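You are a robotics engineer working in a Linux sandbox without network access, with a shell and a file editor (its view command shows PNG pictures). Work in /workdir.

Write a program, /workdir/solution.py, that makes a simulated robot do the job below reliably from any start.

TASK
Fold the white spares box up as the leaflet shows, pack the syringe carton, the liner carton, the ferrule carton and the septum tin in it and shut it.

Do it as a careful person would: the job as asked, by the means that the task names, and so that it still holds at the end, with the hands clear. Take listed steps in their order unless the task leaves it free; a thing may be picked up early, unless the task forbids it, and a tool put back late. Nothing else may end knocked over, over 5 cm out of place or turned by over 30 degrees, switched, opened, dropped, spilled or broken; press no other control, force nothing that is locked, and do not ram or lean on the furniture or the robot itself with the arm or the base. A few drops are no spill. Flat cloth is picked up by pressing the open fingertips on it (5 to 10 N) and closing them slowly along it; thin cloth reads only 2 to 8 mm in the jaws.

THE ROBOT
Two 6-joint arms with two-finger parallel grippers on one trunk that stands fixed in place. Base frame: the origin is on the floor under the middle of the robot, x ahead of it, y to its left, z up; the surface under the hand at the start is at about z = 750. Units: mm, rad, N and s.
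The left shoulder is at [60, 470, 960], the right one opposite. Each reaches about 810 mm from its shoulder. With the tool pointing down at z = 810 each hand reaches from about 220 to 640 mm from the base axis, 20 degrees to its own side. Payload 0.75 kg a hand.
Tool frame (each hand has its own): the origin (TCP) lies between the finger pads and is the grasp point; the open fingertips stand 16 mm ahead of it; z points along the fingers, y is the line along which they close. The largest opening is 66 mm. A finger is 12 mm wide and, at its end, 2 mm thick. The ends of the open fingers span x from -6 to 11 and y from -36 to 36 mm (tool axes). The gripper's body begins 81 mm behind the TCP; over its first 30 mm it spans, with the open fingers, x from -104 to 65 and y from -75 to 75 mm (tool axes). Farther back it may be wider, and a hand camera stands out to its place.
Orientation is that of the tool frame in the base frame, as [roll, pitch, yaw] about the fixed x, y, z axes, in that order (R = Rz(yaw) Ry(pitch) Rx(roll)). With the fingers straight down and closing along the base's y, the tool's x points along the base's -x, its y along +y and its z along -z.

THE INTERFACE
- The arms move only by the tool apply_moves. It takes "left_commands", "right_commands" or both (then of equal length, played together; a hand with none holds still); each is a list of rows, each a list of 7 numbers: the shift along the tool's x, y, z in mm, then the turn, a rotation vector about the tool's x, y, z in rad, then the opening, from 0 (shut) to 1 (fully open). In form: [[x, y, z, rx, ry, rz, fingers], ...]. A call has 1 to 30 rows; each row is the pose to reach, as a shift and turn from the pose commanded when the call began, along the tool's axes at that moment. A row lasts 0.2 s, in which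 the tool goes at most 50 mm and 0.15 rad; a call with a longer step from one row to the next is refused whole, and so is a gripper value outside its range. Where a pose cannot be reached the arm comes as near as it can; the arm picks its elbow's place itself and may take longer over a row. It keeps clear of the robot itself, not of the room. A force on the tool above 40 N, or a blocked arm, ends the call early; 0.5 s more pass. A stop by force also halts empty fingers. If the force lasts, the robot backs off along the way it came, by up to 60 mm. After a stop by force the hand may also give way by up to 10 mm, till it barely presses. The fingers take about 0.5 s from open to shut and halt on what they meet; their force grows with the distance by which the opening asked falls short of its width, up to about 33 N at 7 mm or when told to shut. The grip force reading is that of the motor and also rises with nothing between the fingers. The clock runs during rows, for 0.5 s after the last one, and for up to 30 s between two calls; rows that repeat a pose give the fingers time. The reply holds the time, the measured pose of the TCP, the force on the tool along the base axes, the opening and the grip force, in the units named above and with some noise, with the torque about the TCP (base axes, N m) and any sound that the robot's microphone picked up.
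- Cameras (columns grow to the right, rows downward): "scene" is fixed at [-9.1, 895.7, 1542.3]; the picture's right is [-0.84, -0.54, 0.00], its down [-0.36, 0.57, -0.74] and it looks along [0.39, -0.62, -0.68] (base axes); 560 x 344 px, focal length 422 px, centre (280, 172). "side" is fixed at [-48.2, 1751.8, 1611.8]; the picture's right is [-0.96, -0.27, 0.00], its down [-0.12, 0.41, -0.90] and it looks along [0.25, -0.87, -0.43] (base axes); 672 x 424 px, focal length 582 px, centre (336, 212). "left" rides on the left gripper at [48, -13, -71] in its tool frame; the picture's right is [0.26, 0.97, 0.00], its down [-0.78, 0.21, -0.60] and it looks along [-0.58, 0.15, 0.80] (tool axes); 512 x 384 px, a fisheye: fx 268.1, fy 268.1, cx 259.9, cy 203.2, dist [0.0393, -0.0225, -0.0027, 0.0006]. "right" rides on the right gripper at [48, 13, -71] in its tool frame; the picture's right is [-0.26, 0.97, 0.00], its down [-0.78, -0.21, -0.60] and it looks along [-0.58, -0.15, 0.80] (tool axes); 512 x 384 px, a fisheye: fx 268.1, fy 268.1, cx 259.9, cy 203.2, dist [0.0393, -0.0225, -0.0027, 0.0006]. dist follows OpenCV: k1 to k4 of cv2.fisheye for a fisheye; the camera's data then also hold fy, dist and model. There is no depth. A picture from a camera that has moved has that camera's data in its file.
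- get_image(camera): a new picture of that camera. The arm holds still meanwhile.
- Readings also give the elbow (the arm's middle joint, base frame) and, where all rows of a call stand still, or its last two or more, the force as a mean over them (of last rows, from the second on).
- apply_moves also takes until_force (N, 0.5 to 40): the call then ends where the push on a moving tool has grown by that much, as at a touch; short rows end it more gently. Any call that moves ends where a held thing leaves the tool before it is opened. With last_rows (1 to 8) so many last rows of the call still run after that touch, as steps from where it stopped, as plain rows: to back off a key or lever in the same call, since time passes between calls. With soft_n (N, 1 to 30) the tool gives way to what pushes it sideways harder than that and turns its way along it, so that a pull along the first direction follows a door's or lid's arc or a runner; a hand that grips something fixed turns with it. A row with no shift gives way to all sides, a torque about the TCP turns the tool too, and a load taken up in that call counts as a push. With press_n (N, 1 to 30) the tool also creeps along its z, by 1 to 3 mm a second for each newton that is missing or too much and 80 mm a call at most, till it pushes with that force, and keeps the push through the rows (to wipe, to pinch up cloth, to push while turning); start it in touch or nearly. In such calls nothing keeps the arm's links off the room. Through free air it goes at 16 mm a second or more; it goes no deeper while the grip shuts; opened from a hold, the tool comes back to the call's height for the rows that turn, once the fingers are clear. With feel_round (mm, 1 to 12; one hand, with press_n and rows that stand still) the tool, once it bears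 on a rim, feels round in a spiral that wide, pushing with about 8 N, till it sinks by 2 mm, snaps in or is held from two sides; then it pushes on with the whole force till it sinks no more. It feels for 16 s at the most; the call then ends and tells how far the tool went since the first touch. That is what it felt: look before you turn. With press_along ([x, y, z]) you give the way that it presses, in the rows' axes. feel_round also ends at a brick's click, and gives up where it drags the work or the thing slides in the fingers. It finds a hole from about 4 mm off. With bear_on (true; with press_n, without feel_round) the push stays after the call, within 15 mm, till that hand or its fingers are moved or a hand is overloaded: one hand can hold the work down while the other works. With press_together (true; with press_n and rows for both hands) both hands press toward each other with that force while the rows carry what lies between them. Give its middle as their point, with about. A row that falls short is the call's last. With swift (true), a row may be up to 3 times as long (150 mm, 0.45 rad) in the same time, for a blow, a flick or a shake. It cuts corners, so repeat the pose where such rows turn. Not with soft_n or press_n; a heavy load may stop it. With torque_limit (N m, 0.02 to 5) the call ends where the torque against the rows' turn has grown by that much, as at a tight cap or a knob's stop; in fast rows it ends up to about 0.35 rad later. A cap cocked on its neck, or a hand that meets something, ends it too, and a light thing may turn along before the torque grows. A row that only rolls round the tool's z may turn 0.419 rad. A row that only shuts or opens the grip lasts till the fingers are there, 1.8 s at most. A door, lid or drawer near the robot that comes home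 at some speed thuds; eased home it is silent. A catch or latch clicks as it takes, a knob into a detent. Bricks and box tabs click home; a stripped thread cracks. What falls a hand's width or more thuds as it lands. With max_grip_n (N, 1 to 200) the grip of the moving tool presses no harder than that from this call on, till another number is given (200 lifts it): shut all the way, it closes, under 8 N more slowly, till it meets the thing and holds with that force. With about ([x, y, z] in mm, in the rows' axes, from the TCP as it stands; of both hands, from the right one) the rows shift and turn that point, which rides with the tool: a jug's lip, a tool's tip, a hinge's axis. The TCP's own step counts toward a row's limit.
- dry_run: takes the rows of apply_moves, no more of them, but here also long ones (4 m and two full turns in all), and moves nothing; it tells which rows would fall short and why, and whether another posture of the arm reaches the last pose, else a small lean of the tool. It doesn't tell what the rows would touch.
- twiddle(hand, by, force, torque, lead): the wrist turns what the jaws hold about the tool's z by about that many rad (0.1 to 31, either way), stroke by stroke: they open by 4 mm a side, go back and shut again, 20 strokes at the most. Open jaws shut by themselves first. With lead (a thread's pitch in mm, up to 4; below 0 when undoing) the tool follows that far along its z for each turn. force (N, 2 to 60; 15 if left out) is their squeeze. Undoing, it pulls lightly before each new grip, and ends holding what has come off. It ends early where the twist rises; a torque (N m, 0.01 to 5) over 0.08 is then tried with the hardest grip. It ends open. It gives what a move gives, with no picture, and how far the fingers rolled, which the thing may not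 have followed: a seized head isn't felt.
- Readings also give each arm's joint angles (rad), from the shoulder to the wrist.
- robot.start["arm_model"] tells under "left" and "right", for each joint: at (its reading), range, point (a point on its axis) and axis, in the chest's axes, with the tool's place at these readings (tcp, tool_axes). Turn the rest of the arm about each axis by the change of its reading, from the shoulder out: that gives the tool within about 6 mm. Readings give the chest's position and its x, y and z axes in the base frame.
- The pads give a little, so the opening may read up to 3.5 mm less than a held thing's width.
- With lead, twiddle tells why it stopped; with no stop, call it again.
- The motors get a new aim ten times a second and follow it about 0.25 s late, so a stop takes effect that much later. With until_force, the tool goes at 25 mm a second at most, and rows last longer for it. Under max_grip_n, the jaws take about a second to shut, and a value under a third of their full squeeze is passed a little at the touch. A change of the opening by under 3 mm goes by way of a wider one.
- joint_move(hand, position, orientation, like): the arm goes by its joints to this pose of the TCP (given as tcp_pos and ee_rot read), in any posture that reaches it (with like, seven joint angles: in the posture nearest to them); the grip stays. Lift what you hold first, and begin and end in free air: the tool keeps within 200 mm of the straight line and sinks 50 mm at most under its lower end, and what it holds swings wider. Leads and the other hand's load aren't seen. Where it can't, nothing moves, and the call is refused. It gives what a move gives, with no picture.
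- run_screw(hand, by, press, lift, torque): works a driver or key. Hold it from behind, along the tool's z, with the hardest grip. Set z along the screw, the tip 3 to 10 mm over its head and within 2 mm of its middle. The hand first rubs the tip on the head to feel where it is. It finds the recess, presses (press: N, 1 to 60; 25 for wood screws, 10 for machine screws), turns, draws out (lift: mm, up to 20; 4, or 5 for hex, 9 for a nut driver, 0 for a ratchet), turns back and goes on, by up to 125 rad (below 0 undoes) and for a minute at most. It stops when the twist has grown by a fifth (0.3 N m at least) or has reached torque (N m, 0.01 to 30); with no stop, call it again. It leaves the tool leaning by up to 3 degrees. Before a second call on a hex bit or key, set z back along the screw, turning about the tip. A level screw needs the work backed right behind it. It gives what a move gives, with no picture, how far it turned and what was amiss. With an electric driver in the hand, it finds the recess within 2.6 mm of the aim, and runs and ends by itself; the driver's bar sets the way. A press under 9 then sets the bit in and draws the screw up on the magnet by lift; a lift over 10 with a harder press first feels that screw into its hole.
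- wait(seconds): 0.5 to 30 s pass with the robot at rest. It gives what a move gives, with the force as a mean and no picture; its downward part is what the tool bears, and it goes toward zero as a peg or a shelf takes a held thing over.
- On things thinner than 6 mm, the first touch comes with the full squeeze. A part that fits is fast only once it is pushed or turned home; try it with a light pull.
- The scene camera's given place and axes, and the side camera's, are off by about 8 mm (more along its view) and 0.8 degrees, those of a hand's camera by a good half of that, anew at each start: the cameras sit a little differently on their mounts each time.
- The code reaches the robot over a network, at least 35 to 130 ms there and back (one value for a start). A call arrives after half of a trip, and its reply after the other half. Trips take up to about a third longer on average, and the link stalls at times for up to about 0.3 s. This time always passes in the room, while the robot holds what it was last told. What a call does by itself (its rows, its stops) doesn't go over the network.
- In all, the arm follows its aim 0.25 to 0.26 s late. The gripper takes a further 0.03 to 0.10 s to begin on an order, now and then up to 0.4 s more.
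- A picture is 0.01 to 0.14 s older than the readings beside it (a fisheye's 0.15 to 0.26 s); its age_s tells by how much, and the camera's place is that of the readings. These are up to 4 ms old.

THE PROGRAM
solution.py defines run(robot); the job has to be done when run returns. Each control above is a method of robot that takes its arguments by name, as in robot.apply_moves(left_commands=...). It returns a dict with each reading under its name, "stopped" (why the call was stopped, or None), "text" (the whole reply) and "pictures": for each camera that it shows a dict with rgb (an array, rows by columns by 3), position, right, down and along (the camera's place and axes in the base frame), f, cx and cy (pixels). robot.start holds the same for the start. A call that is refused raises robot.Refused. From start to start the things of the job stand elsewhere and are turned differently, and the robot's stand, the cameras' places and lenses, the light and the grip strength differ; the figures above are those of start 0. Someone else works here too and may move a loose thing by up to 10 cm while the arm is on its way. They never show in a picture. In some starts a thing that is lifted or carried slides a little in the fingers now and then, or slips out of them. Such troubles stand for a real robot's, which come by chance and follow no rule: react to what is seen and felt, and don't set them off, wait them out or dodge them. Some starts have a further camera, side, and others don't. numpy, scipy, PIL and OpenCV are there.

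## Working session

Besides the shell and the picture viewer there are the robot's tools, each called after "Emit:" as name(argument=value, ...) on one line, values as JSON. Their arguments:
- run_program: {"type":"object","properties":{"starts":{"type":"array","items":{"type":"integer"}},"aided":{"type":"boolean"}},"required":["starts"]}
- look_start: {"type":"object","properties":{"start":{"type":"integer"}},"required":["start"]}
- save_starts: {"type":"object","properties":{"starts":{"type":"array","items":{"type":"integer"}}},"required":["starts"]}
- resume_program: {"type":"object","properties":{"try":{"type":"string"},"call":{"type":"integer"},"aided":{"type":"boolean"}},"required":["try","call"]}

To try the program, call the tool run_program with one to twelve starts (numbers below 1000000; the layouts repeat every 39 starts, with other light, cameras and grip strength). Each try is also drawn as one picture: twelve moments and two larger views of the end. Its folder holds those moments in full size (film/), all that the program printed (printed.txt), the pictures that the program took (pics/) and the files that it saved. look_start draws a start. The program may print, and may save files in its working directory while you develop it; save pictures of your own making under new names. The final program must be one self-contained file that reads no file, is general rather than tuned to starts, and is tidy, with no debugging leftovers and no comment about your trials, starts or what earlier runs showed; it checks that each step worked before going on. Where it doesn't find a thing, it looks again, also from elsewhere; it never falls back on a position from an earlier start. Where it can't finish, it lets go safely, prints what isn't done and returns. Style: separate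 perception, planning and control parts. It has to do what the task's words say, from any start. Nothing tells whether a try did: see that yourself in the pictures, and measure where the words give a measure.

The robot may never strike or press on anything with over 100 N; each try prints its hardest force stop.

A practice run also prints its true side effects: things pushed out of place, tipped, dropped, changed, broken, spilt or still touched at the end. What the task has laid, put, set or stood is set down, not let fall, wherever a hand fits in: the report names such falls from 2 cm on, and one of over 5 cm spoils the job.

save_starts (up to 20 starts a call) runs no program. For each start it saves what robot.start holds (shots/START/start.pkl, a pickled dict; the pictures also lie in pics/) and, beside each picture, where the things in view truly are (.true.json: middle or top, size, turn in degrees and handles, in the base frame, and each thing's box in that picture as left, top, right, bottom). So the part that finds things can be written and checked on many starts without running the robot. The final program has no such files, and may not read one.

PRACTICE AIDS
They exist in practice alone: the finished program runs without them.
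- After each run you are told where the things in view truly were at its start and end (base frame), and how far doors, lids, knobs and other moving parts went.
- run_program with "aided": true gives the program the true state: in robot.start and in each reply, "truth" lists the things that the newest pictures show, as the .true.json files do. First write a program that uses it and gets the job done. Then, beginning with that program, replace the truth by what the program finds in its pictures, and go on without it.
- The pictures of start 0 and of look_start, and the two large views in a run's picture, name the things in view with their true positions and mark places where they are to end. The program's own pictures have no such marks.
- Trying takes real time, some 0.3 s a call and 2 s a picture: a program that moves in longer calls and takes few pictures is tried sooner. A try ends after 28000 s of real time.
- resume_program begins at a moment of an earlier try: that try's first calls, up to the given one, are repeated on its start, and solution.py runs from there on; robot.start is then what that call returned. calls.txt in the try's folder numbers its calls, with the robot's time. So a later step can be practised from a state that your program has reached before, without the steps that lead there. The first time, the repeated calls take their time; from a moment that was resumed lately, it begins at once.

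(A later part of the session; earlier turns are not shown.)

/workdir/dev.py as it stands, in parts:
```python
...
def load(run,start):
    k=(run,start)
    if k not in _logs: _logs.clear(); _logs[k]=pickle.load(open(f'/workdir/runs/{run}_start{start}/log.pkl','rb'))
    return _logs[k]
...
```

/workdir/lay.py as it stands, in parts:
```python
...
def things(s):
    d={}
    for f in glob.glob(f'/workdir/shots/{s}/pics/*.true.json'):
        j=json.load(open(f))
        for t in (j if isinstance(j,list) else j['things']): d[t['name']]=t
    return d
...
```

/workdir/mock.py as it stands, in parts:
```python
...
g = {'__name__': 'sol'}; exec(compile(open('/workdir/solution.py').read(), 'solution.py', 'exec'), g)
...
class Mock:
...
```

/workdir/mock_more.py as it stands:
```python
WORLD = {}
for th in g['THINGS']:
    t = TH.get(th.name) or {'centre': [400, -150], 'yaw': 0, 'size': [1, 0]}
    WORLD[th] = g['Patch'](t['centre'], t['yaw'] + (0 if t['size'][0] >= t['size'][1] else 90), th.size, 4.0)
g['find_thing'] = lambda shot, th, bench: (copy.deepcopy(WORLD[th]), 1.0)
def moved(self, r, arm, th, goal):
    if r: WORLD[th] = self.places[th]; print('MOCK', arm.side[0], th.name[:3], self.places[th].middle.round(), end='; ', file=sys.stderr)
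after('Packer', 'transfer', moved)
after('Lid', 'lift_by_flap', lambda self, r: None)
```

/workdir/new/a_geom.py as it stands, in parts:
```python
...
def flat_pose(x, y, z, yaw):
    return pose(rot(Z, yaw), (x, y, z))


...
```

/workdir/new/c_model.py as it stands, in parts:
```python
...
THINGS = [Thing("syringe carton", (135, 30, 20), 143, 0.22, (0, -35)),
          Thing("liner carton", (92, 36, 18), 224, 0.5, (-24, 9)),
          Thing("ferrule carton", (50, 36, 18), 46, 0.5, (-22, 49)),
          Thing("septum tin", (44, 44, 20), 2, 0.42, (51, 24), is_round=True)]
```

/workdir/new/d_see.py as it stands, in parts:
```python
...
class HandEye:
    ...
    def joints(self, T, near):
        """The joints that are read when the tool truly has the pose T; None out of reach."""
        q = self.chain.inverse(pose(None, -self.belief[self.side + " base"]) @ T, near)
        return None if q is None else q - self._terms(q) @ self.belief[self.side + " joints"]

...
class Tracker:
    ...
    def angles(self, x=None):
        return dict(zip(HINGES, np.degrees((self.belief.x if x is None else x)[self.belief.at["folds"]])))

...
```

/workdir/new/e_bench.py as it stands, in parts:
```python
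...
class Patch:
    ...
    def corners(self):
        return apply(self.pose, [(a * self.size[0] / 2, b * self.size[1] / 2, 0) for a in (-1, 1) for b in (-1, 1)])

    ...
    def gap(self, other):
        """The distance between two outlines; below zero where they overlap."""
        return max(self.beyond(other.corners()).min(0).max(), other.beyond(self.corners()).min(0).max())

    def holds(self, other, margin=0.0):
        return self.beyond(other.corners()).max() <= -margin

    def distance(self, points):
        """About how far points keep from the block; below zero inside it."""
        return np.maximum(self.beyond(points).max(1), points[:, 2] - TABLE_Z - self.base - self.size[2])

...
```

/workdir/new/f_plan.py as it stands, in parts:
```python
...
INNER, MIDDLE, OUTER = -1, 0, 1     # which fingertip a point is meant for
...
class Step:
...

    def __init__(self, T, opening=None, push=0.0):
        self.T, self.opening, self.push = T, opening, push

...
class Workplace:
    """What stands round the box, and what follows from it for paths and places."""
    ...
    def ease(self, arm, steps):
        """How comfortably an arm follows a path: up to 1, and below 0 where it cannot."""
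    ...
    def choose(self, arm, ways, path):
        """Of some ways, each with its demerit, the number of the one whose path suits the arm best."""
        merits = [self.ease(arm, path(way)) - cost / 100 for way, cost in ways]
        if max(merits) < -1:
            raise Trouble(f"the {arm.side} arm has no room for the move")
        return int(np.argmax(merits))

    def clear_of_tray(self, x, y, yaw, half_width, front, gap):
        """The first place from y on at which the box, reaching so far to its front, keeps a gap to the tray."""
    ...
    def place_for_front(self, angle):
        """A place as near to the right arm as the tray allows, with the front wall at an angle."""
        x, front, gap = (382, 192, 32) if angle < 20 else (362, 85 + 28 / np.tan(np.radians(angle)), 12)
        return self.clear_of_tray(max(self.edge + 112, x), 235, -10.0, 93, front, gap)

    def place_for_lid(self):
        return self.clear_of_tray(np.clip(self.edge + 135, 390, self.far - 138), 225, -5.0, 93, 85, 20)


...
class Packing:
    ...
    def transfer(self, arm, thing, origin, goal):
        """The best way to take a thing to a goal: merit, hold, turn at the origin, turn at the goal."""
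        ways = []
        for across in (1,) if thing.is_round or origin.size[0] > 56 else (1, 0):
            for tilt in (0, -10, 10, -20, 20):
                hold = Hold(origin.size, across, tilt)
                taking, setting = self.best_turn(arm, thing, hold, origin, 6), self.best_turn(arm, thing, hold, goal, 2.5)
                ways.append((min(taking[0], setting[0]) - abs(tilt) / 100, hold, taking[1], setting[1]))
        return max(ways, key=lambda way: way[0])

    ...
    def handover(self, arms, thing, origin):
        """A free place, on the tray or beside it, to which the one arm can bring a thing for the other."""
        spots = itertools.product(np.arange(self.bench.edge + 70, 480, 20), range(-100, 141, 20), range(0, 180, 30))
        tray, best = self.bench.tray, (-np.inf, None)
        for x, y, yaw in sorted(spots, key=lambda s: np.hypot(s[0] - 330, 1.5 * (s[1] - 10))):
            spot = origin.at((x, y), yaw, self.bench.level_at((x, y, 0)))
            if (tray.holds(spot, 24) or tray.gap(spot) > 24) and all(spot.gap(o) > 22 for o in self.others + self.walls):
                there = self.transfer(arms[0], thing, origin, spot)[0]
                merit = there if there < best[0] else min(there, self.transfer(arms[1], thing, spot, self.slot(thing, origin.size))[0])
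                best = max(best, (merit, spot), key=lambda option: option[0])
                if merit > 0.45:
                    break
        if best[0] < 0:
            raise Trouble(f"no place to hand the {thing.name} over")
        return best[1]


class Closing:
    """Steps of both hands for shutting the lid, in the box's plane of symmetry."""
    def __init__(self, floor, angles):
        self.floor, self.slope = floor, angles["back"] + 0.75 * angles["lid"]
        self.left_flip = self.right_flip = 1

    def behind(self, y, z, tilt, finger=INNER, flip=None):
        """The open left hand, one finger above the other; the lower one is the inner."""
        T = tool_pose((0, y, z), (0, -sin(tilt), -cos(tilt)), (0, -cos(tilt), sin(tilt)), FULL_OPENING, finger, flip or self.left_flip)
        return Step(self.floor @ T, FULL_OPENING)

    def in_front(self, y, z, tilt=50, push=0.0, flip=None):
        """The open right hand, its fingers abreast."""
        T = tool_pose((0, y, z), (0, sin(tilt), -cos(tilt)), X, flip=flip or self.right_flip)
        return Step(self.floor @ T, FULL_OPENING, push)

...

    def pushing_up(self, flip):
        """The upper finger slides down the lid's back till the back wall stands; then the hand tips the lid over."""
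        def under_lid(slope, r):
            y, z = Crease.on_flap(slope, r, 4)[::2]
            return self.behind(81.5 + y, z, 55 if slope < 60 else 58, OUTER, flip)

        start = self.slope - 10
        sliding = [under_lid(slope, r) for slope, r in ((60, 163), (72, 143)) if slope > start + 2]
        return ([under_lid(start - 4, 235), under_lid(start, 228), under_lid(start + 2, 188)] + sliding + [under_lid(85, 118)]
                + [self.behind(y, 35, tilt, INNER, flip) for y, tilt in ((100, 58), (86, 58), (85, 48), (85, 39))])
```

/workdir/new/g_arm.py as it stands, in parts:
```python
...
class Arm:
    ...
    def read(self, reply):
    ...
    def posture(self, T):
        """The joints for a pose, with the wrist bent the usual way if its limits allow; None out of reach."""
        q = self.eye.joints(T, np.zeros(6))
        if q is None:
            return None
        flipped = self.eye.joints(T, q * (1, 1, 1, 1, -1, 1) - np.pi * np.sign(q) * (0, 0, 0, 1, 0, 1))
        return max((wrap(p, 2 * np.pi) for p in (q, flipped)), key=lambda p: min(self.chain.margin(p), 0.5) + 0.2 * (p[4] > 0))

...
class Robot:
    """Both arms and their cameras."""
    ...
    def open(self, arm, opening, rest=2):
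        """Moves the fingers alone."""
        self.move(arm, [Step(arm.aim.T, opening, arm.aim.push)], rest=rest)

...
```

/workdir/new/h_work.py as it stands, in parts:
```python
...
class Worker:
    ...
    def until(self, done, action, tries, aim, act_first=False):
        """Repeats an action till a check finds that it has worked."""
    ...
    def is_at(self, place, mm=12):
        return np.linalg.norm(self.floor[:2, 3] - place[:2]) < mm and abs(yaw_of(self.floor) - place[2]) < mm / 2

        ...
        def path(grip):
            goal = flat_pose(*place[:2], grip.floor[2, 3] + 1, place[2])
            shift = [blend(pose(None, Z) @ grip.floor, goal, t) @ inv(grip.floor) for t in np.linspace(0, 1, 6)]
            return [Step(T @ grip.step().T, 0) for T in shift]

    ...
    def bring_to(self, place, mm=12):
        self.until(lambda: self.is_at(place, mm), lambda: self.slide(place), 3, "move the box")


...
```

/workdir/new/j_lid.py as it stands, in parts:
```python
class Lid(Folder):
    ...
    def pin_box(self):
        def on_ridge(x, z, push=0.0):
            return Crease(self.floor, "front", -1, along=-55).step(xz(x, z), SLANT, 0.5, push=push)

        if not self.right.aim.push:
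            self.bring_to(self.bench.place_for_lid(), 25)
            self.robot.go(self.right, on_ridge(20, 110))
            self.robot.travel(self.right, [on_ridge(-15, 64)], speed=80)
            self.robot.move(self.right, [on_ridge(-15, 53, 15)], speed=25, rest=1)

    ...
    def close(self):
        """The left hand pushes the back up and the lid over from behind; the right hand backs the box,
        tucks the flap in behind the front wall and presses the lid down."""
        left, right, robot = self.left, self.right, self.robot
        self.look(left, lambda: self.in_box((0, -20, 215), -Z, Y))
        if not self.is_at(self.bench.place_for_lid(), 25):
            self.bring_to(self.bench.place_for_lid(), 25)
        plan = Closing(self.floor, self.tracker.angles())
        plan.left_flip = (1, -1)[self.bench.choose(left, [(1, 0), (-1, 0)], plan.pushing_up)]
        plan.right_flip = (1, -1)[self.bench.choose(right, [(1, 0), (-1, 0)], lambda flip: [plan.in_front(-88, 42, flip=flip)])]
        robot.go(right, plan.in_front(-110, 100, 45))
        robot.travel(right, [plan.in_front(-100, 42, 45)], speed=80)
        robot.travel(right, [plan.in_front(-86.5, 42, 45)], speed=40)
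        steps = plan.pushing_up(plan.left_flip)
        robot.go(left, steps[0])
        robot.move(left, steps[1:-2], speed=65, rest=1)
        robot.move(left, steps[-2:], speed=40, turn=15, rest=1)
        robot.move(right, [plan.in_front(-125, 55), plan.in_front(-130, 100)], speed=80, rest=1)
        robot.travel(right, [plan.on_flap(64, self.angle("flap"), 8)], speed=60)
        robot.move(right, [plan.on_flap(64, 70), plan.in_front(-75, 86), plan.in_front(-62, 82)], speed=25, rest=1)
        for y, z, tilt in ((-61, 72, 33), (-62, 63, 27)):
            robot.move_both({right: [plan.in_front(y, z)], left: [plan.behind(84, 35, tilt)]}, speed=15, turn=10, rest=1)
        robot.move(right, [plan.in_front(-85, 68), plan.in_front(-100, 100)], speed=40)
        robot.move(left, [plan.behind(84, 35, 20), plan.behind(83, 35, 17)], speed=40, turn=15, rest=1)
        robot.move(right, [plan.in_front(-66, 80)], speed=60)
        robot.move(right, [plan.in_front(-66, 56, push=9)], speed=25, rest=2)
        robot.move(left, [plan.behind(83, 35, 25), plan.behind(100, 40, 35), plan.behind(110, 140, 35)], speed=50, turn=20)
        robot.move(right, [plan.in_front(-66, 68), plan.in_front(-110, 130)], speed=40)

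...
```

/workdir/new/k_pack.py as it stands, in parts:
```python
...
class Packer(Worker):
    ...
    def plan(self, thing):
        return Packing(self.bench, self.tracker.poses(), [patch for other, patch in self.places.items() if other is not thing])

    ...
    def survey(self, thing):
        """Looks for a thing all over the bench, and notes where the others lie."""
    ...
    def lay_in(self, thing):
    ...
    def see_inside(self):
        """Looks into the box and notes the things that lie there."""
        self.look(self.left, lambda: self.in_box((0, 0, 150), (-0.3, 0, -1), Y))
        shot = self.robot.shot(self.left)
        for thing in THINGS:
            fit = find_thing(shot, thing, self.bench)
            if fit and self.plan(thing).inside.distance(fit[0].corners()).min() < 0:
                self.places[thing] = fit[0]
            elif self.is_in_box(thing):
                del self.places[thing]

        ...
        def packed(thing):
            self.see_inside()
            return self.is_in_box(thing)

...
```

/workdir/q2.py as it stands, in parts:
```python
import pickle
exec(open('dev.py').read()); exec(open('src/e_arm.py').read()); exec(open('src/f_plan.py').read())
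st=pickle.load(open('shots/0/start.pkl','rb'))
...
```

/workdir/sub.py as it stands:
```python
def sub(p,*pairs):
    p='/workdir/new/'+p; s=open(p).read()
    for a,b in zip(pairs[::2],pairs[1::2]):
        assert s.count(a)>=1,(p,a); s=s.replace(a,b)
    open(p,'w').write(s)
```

```bash
cd /workdir; python3 - <<'E'
from sub import sub
sub('f_plan.py','(382, 192, 32) if angle < 20 else (362, 85 + 28 / np.tan(np.radians(angle)), 12)','(382, 192, 32) if angle < 13 else (362, 85 + 26 / np.tan(np.radians(angle)), 8)')
E
cat >> mock_more.py <<'E'
MINW = {'left': 2.0, 'right': 2.0}; _pick, _set, _reply = g['Packer'].pick, g['Packer'].set_down, Mock.reply
def pick(self, arm, thing, hold, turn):
    MINW[arm.side] = hold.width - 1.5; return _pick(self, arm, thing, hold, turn)
def set_down(self, arm, *a):
    _set(self, arm, *a); MINW[arm.side] = 2.0
def reply(s):
    r = _reply(s)
    for h in MINW: r[h + '_grip_width'] = max(s.w[h], MINW[h])
    return r
g['Packer'].pick, g['Packer'].set_down, Mock.reply = pick, set_down, reply
E
./mk && for s in 0 3 14 21 6 17 16 36 19 32; do python3 mock.py $s; grep STATE /tmp/mock_start$s/more.txt | tail -2 | tr '\n' ' '; echo; done 2>&1 | cut -c1-330
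```

```text
ok
mock 0 edge 225 687 s 361 calls
MOCK r syr [341.  20.]; MOCK l syr [376. 201.]; MOCK r lin [361.  20.]; MOCK l lin [360. 248.]; MOCK l fer [369. 287.]; MOCK l sep [436. 250.]; STATE pack call 403 628s cpu 6 real 6 STATE shut call 427 687s cpu 7 real 6 
mock 3 edge 225 731 s 375 calls
MOCK r syr [321.   0.]; MOCK l syr [376. 201.]; MOCK r lin [321.   0.]; MOCK l lin [360. 248.]; MOCK l fer [369. 287.]; MOCK r sep [321.   0.]; MOCK l sep [436. 250.]; STATE pack call 418 673s cpu 8 real 7 STATE shut call 442 731s cpu 8 real 8 
MOCK big joint step left [-0.03 -0.02 -0.11  0.59  0.15 -0.61] [ 0.54  0.42  1.96 -0.4   0.39 -0.86]
mock 14 edge 175 767 s 392 calls
MOCK r syr [330.   0.]; MOCK l syr [376. 201.]; MOCK r lin [330.   0.]; MOCK l lin [360. 248.]; MOCK r fer [330.   0.]; MOCK l fer [369. 287.]; MOCK r sep [330.   0.]; MOCK l sep [436. 250.]; STATE pack call 437 709s cpu 8 real 7 STATE shut call 461 767s cpu 8 real 8 
mock 21 edge 275 794 s 402 calls
      1 Trying again to shut the lid: the left arm cannot reach [418. 281. 810.]
MOCK r syr [351.   0.]; MOCK l syr [413. 190.]; MOCK r lin [351.   0.]; MOCK l lin [393. 236.]; MOCK r fer [351.   0.]; MOCK l fer [398. 276.]; MOCK r sep [351.   0.]; MOCK l sep [469. 244.]; STATE pack call 446 735s cpu 8 real 8 STATE shut call 473 794s cpu 9 real 8 
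MOCK partial sweep 80
mock 6 edge 175 785 s 412 calls
      1 Trying again to shut the lid: the left arm cannot reach [392. 281. 810.]
MOCK l syr [387. 190.]; MOCK r lin [290.   0.]; MOCK l lin [367. 236.]; MOCK r fer [290.   0.]; MOCK l fer [372. 276.]; MOCK r sep [290.  20.]; MOCK l sep [443. 244.]; STATE pack call 460 726s cpu 9 real 8 STATE shut call 487 785s cpu 9 real 8 
MOCK big joint step left [ 0.02 -0.    0.07 -0.66 -0.02  0.67] [ 0.35  0.5   2.02 -1.54  0.21  0.25]
MOCK partial sweep 43
MOCK partial sweep 80
mock 17 edge 275 814 s 447 calls
      1 Trying again to lock the front wall: the right arm cannot reach [329. 220. 813.]
      5 Trying again to pack the ferrule carton: no place to hand the ferrule carton over
      1 TROUBLE could not pack the ferrule carton
MOCK r syr [351.  40.]; MOCK l syr [387. 217.]; MOCK r lin [351.  40.]; MOCK l lin [371. 264.]; STATE back call 389 583s cpu 4 real 4 STATE wings call 426 655s cpu 5 real 4 
MOCK big joint step left [-0.04 -0.03 -0.1   0.72  0.09 -0.75] [ 0.22  0.32  2.14 -0.59  0.35 -0.57]
mock 16 edge 175 680 s 355 calls
      1 Trying again to shut the lid: the left arm cannot reach [392. 281. 810.]
MOCK l syr [387. 190.]; MOCK l lin [367. 236.]; MOCK l fer [372. 276.]; MOCK l sep [443. 244.]; STATE pack call 395 621s cpu 6 real 6 STATE shut call 422 680s cpu 7 real 6 
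MOCK partial sweep 60
mock 36 edge 275 663 s 361 calls
      5 Trying again to pack the liner carton: no place to hand the liner carton over
      1 TROUBLE could not pack the liner carton
MOCK r syr [351.  20.]; MOCK l syr [413. 198.]; STATE back call 318 479s cpu 4 real 4 STATE wings call 355 550s cpu 5 real 4 
MOCK partial sweep 90
mock 19 edge 225 733 s 382 calls
      1 Trying again to shut the lid: the left arm cannot reach [392. 281. 810.]
MOCK l syr [387. 190.]; MOCK l lin [367. 236.]; MOCK l fer [372. 276.]; MOCK r sep [321.   0.]; MOCK l sep [443. 244.]; STATE pack call 427 674s cpu 8 real 7 STATE shut call 454 733s cpu 8 real 7 
mock 32 edge 275 571 s 314 calls
      5 Trying again to pack the syringe carton: no place to hand the syringe carton over
      1 TROUBLE could not pack the syringe carton
STATE back call 290 435s cpu 4 real 3 STATE wings call 327 506s cpu 4 real 4 
```

```bash
cd /workdir; cat > /tmp/b.py <<'E'
exec(open('/workdir/dev.py').read().split("if __name__")[0])
sys.path.insert(0,'/workdir'); from lay import things
st=pickle.load(open('/workdir/shots/0/start.pkl','rb'))
class F: start=st
R=Robot(F); b=Workplace(); b.edge=225
for x,y,yaw in ((390,225,-5),(390,225,0),(382,235,-10),(410,225,-5),(410,260,-5),(410,260,5),(390,300,-5)):
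    C=Closing(flat_pose(x,y,750,yaw),dict(back=41,lid=12))
    for flip in (1,-1):
        steps=C.pushing_up(flip)+[C.behind(84,35,t,flip=flip) for t in (33,27,20,17)]+[C.behind(110,140,35,flip=flip)]
        q=R.left.posture(steps[0].T); qs=[]
        for s in steps: q=R.left.eye.joints(s.T,q); qs.append(q)
        qs=np.array(qs); print(x,y,yaw,flip,round(b.ease(R.left,steps),2),'q3',qs[[0,5,-6,-2],3].round(1),'q4',qs[:,4].min().round(2),qs[:,4].max().round(2),'q5',qs[[0,5,-6,-2],5].round(1),'q2',qs[:,2].max().round(2))
print(R.left.chain.limits)
for s in (32,36,17): print(s,{k[:8]:(v['centre'][:2],v['yaw']) for k,v in things(s).items() if 'carton' in k or 'tin' in k or 'tray' in k})
E
python3 /tmp/b.py
```

```text
390 225 -5 1 -0.2 q3 [0.7 1.1 1.  0.4] q4 0.71 1.54 q5 [2.2 2.2 2.5 3.1] q2 2.12
390 225 -5 -1 1.0 q3 [0.7 1.1 1.  0.4] q4 0.72 1.55 q5 [-0.9 -0.9 -0.7 -0.1] q2 2.1
390 225 0 1 -0.53 q3 [0.7 1.1 1.  0.5] q4 0.67 1.47 q5 [2.2 2.2 2.5 3.2] q2 2.19
390 225 0 -1 1.0 q3 [0.7 1.1 1.  0.5] q4 0.68 1.48 q5 [-1.  -1.  -0.7  0. ] q2 2.17
382 235 -10 1 0.22 q3 [0.7 1.  0.9 0.4] q4 0.74 1.63 q5 [2.2 2.2 2.4 3. ] q2 2.08
382 235 -10 -1 1.0 q3 [0.7 1.  0.9 0.4] q4 0.75 1.63 q5 [-0.9 -0.9 -0.7 -0.2] q2 2.06
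410 225 -5 1 -0.22 q3 [0.7 1.1 0.9 0.4] q4 0.75 1.56 q5 [2.3 2.2 2.5 3.1] q2 2.04
410 225 -5 -1 1.0 q3 [0.7 1.1 0.9 0.4] q4 0.76 1.57 q5 [-0.9 -0.9 -0.6 -0. ] q2 2.01
410 260 -5 1 0.16 q3 [0.7 1.  0.9 0.4] q4 0.76 1.63 q5 [2.2 2.2 2.4 3. ] q2 2.05
410 260 -5 -1 1.0 q3 [0.7 1.  0.9 0.4] q4 0.76 1.63 q5 [-0.9 -0.9 -0.7 -0.1] q2 2.02
410 260 5 1 -0.46 q3 [0.7 1.1 1.  0.5] q4 0.67 1.48 q5 [2.2 2.2 2.5 3.2] q2 2.19
410 260 5 -1 1.0 q3 [0.7 1.1 1.  0.5] q4 0.68 1.49 q5 [-1.  -1.  -0.7  0. ] q2 2.17
390 300 -5 1 0.63 q3 [0.6 0.9 0.9 0.4] q4 0.74 1.69 q5 [2.2 2.2 2.4 2.9] q2 2.14
390 300 -5 -1 1.0 q3 [0.6 0.9 0.9 0.4] q4 0.75 1.69 q5 [-0.9 -1.  -0.8 -0.3] q2 2.12
[[-3.05433  3.05433]
 [-1.81514  1.22173]
 [ 0.03491  3.10669]
 [-3.05433  3.05433]
 [-1.8326   2.19911]
 [-3.05433  3.05433]]
32 {'syringe ': ([591.0, -89.0], -93.0), 'liner ca': ([512.0, -72.0], -98.0), 'ferrule ': ([431.0, -33.0], -91.0), 'septum t': ([423.0, -119.0], -95.0)}
36 {'syringe ': ([540.0, -122.0], -136.0), 'liner ca': ([493.0, -56.0], -141.0), 'ferrule ': ([461.0, 28.0], -134.0), 'septum t': ([396.0, -30.0], -138.0), 'grey pic': ([481.0, -57.0], -138.0)}
17 {'syringe ': ([456.0, -182.0], 156.0), 'liner ca': ([500.0, -115.0], 151.0), 'ferrule ': ([565.0, -53.0], 158.0), 'septum t': ([487.0, -15.0], 154.0), 'grey pic': ([494.0, -103.0], 154.0)}
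```

```bash
cd /workdir; python3 - <<'E'
from sub import sub
sub('f_plan.py',
'''np.arange(self.bench.edge + 70, 480, 20), range(-100, 141, 20)''','''np.arange(self.bench.edge + 40, 480, 15), range(-100, 141, 15)''',
'''            if (tray.holds(spot, 24) or tray.gap(spot) > 24) and all(spot.gap(o) > 22 for o in self.others + self.walls):
''','''            on_level = spot.corners()[:, 0].min() > self.bench.edge + 15 and (tray.holds(spot, 18) or tray.gap(spot) > 18)
            if on_level and all(spot.gap(other) > 16 for other in self.others) and self.inside.gap(spot) > 40:
''',
'''        self.left_flip = self.right_flip = 1
''','',
'finger=INNER, flip=None):','finger=INNER):','finger, flip or self.left_flip)','finger, -1)',
'push=0.0, flip=None):','push=0.0):','X, flip=flip or self.right_flip)','X, flip=RF)',
'def pushing_up(self, flip):','def pushing_up(self):','OUTER, flip)\n\n        start','OUTER)\n\n        start','self.behind(y, 35, tilt, INNER, flip)','self.behind(y, 35, tilt)')
sub('j_lid.py','''        plan.left_flip = (1, -1)[self.bench.choose(left, [(1, 0), (-1, 0)], plan.pushing_up)]
        plan.right_flip = (1, -1)[self.bench.choose(right, [(1, 0), (-1, 0)], lambda flip: [plan.in_front(-88, 42, flip=flip)])]
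''','','plan.pushing_up(plan.left_flip)','plan.pushing_up()',
'''        if not self.is_at(self.bench.place_for_lid(), 25):
            self.bring_to(self.bench.place_for_lid(), 25)
''','''        self.bring_to(self.bench.place_for_lid(), 25)
''')
sub('k_pack.py','''        for thing in THINGS:
            self.until(lambda: packed(thing), lambda: self.lay_in(thing), 5, f"pack the {thing.name}", act_first=True)
''','''        def distance(thing):
            return np.linalg.norm(self.places[thing].middle - self.left.chain.shoulder[:2]) if thing in self.places else np.inf

        self.until(lambda: self.places, lambda: self.survey(THINGS[0]), 2, "find the things to pack")
        for thing in sorted(THINGS, key=distance):
            self.until(lambda: packed(thing), lambda: self.lay_in(thing), 5, f"pack the {thing.name}", act_first=True)
''')
E
cat > /tmp/b.py <<'E'
exec(open('/workdir/dev.py').read().split("if __name__")[0])
st=pickle.load(open('/workdir/shots/0/start.pkl','rb'))
class F: start=st
R=Robot(F); b=Workplace(); b.edge=225
for x,y,yaw in ((390,225,-5),(410,225,-5),(410,260,-5),(390,280,-5),(390,300,-5)):
    C=Closing(flat_pose(x,y,750,yaw),dict(back=41,lid=12))
    for RF in (1,-1):
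        steps=[C.in_front(-110,100,45),C.in_front(-86,42,45),C.in_front(-62,82),C.in_front(-62,56)]
        print(x,y,yaw,RF,[round(b.ease(R.right,[s]),2) for s in steps],np.round(R.right.posture(steps[2].T),2) if R.right.posture(steps[2].T) is not None else None, steps[1].T[2,0].round(2))
E
python3 /tmp/b.py
```

```text
390 225 -5 1 [1.0, 0.89, 0.92, 0.73] [0.98 0.97 0.98 0.81 0.53 2.07] 0.71
390 225 -5 -1 [1.0, 0.87, 0.89, 0.71] [ 0.99  0.98  0.95  0.78  0.54 -1.04] -0.71
410 225 -5 1 [1.0, 0.7, 0.71, 0.52] [0.96 1.03 0.87 0.77 0.59 2.1 ] 0.71
410 225 -5 -1 [1.0, 0.67, 0.67, 0.49] [ 0.96  1.03  0.84  0.74  0.6  -1.01] -0.71
410 260 -5 1 [0.94, 0.08, -0.12, -0.3] [0.99 1.23 0.46 0.57 0.73 2.36] 0.71
410 260 -5 -1 [0.9, 0.0, -0.28, -0.45] [ 0.99  1.27  0.36  0.54  0.78 -0.74] -0.71
390 280 -5 1 [0.83, -0.13, -2.0, -2.0] None 0.71
390 280 -5 -1 [0.77, -0.24, -2.0, -2.0] None -0.71
390 300 -5 1 [0.38, -2.0, -2.0, -2.0] None 0.71
390 300 -5 -1 [0.28, -2.0, -2.0, -2.0] None -0.71
```

```bash
cd /workdir; python3 - <<'E'
from sub import sub
sub('f_plan.py','flip=RF','flip=-1',
'''225, -5.0, 93, 85, 20)
''','''225, -5.0, 93, 85, 12)

    def place_for_closing(self):
        return self.clear_of_tray(max(self.edge + 108, 345), 215, -5.0, 93, 85, 8)
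''')
sub('j_lid.py','''        self.bring_to(self.bench.place_for_lid(), 25)
        plan = Closing''','''        plan = Closing(self.floor, self.tracker.angles())
        if min(self.bench.ease(right, [plan.in_front(-62, 56)]), self.bench.ease(left, plan.pushing_up())) < 0.2:
            self.bring_to(self.bench.place_for_closing())
            plan = Closing''')
E
./mk && for s in 21 6 17 16 36 19 8 2 24 26; do python3 mock.py $s; done 2>&1 | cut -c1-250
```

```text
ok
mock 21 edge 275 760 s 394 calls
MOCK r fer [336.   5.]; MOCK l fer [398. 276.]; MOCK r lin [336.   5.]; MOCK l lin [393. 236.]; MOCK r sep [336.   5.]; MOCK l sep [469. 244.]; MOCK r syr [336.   5.]; MOCK l syr [413. 190.]; MOCK partial sweep 80
mock 6 edge 175 776 s 408 calls
MOCK l syr [387. 190.]; MOCK r lin [310.  20.]; MOCK l lin [367. 236.]; MOCK r sep [310.  20.]; MOCK l sep [443. 244.]; MOCK r fer [310.  20.]; MOCK l fer [372. 276.]; MOCK big joint step left [ 0.02 -0.    0.07 -0.66 -0.02  0.67] [ 0.35  0.5   2.02 
MOCK partial sweep 43
MOCK partial sweep 80
mock 17 edge 275 756 s 416 calls
      1 Trying again to lock the front wall: the right arm cannot reach [329. 220. 813.]
      5 Trying again to pack the ferrule carton: no place to hand the ferrule carton over
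      1 TROUBLE could not pack the ferrule carton
MOCK l sep [447. 266.]; MOCK big joint step left [-0.04 -0.03 -0.1   0.72  0.09 -0.75] [ 0.22  0.32  2.14 -0.59  0.35 -0.57]
mock 16 edge 175 656 s 348 calls
MOCK l fer [372. 276.]; MOCK l sep [443. 244.]; MOCK l lin [367. 236.]; MOCK l syr [387. 190.]; MOCK partial sweep 60
mock 36 edge 275 760 s 395 calls
MOCK l fer [398. 276.]; MOCK l sep [469. 244.]; MOCK r lin [336.   5.]; MOCK l lin [393. 236.]; MOCK r syr [351.  20.]; MOCK l syr [413. 190.]; MOCK partial sweep 90
mock 19 edge 225 718 s 377 calls
MOCK l syr [387. 190.]; MOCK l lin [367. 236.]; MOCK l fer [372. 276.]; MOCK r sep [331.   5.]; MOCK l sep [443. 244.]; mock 8 edge 225 733 s 380 calls
MOCK l fer [369. 287.]; MOCK r lin [331.   5.]; MOCK l lin [360. 248.]; MOCK r sep [331.   5.]; MOCK l sep [436. 250.]; MOCK r syr [331.   5.]; MOCK l syr [376. 201.]; mock 2 edge 275 765 s 388 calls
MOCK l fer [398. 276.]; MOCK r lin [336.  20.]; MOCK l lin [393. 236.]; MOCK r sep [336.   5.]; MOCK l sep [469. 244.]; MOCK r syr [366.   5.]; MOCK l syr [413. 190.]; mock 24 edge 175 744 s 385 calls
MOCK r syr [325.   5.]; MOCK l syr [376. 201.]; MOCK r lin [325.   5.]; MOCK l lin [360. 248.]; MOCK r fer [325.   5.]; MOCK l fer [369. 287.]; MOCK r sep [325.   5.]; MOCK l sep [436. 250.]; MOCK partial sweep 80
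mock 26 edge 225 766 s 392 calls
MOCK l sep [443. 244.]; MOCK l fer [372. 276.]; MOCK r lin [331.   5.]; MOCK l lin [367. 236.]; MOCK r syr [331.   5.]; MOCK l syr [387. 190.]; 
```

```bash
cd /workdir; python3 - <<'E'
from sub import sub
sub('f_plan.py','for tilt in (0, -10, 10, -20, 20):','for tilt in (0, -10, 10, -20, 20, -30, 30, -40, 40):')
E
./mk && python3 mock.py 17 2>&1 | cut -c1-250
```

```text
ok
MOCK big joint step left [ 0.02 -0.    0.07 -0.66 -0.02  0.67] [ 0.35  0.5   2.02 -1.54  0.21  0.25]
MOCK partial sweep 43
MOCK partial sweep 80
mock 17 edge 275 882 s 469 calls
      1 Trying again to lock the front wall: the right arm cannot reach [329. 220. 813.]
MOCK l sep [447. 266.]; MOCK r fer [336.   5.]; MOCK l fer [380. 303.]; MOCK r lin [336.   5.]; MOCK l lin [371. 264.]; MOCK r syr [321.   5.]; MOCK l syr [387. 217.]; 
```

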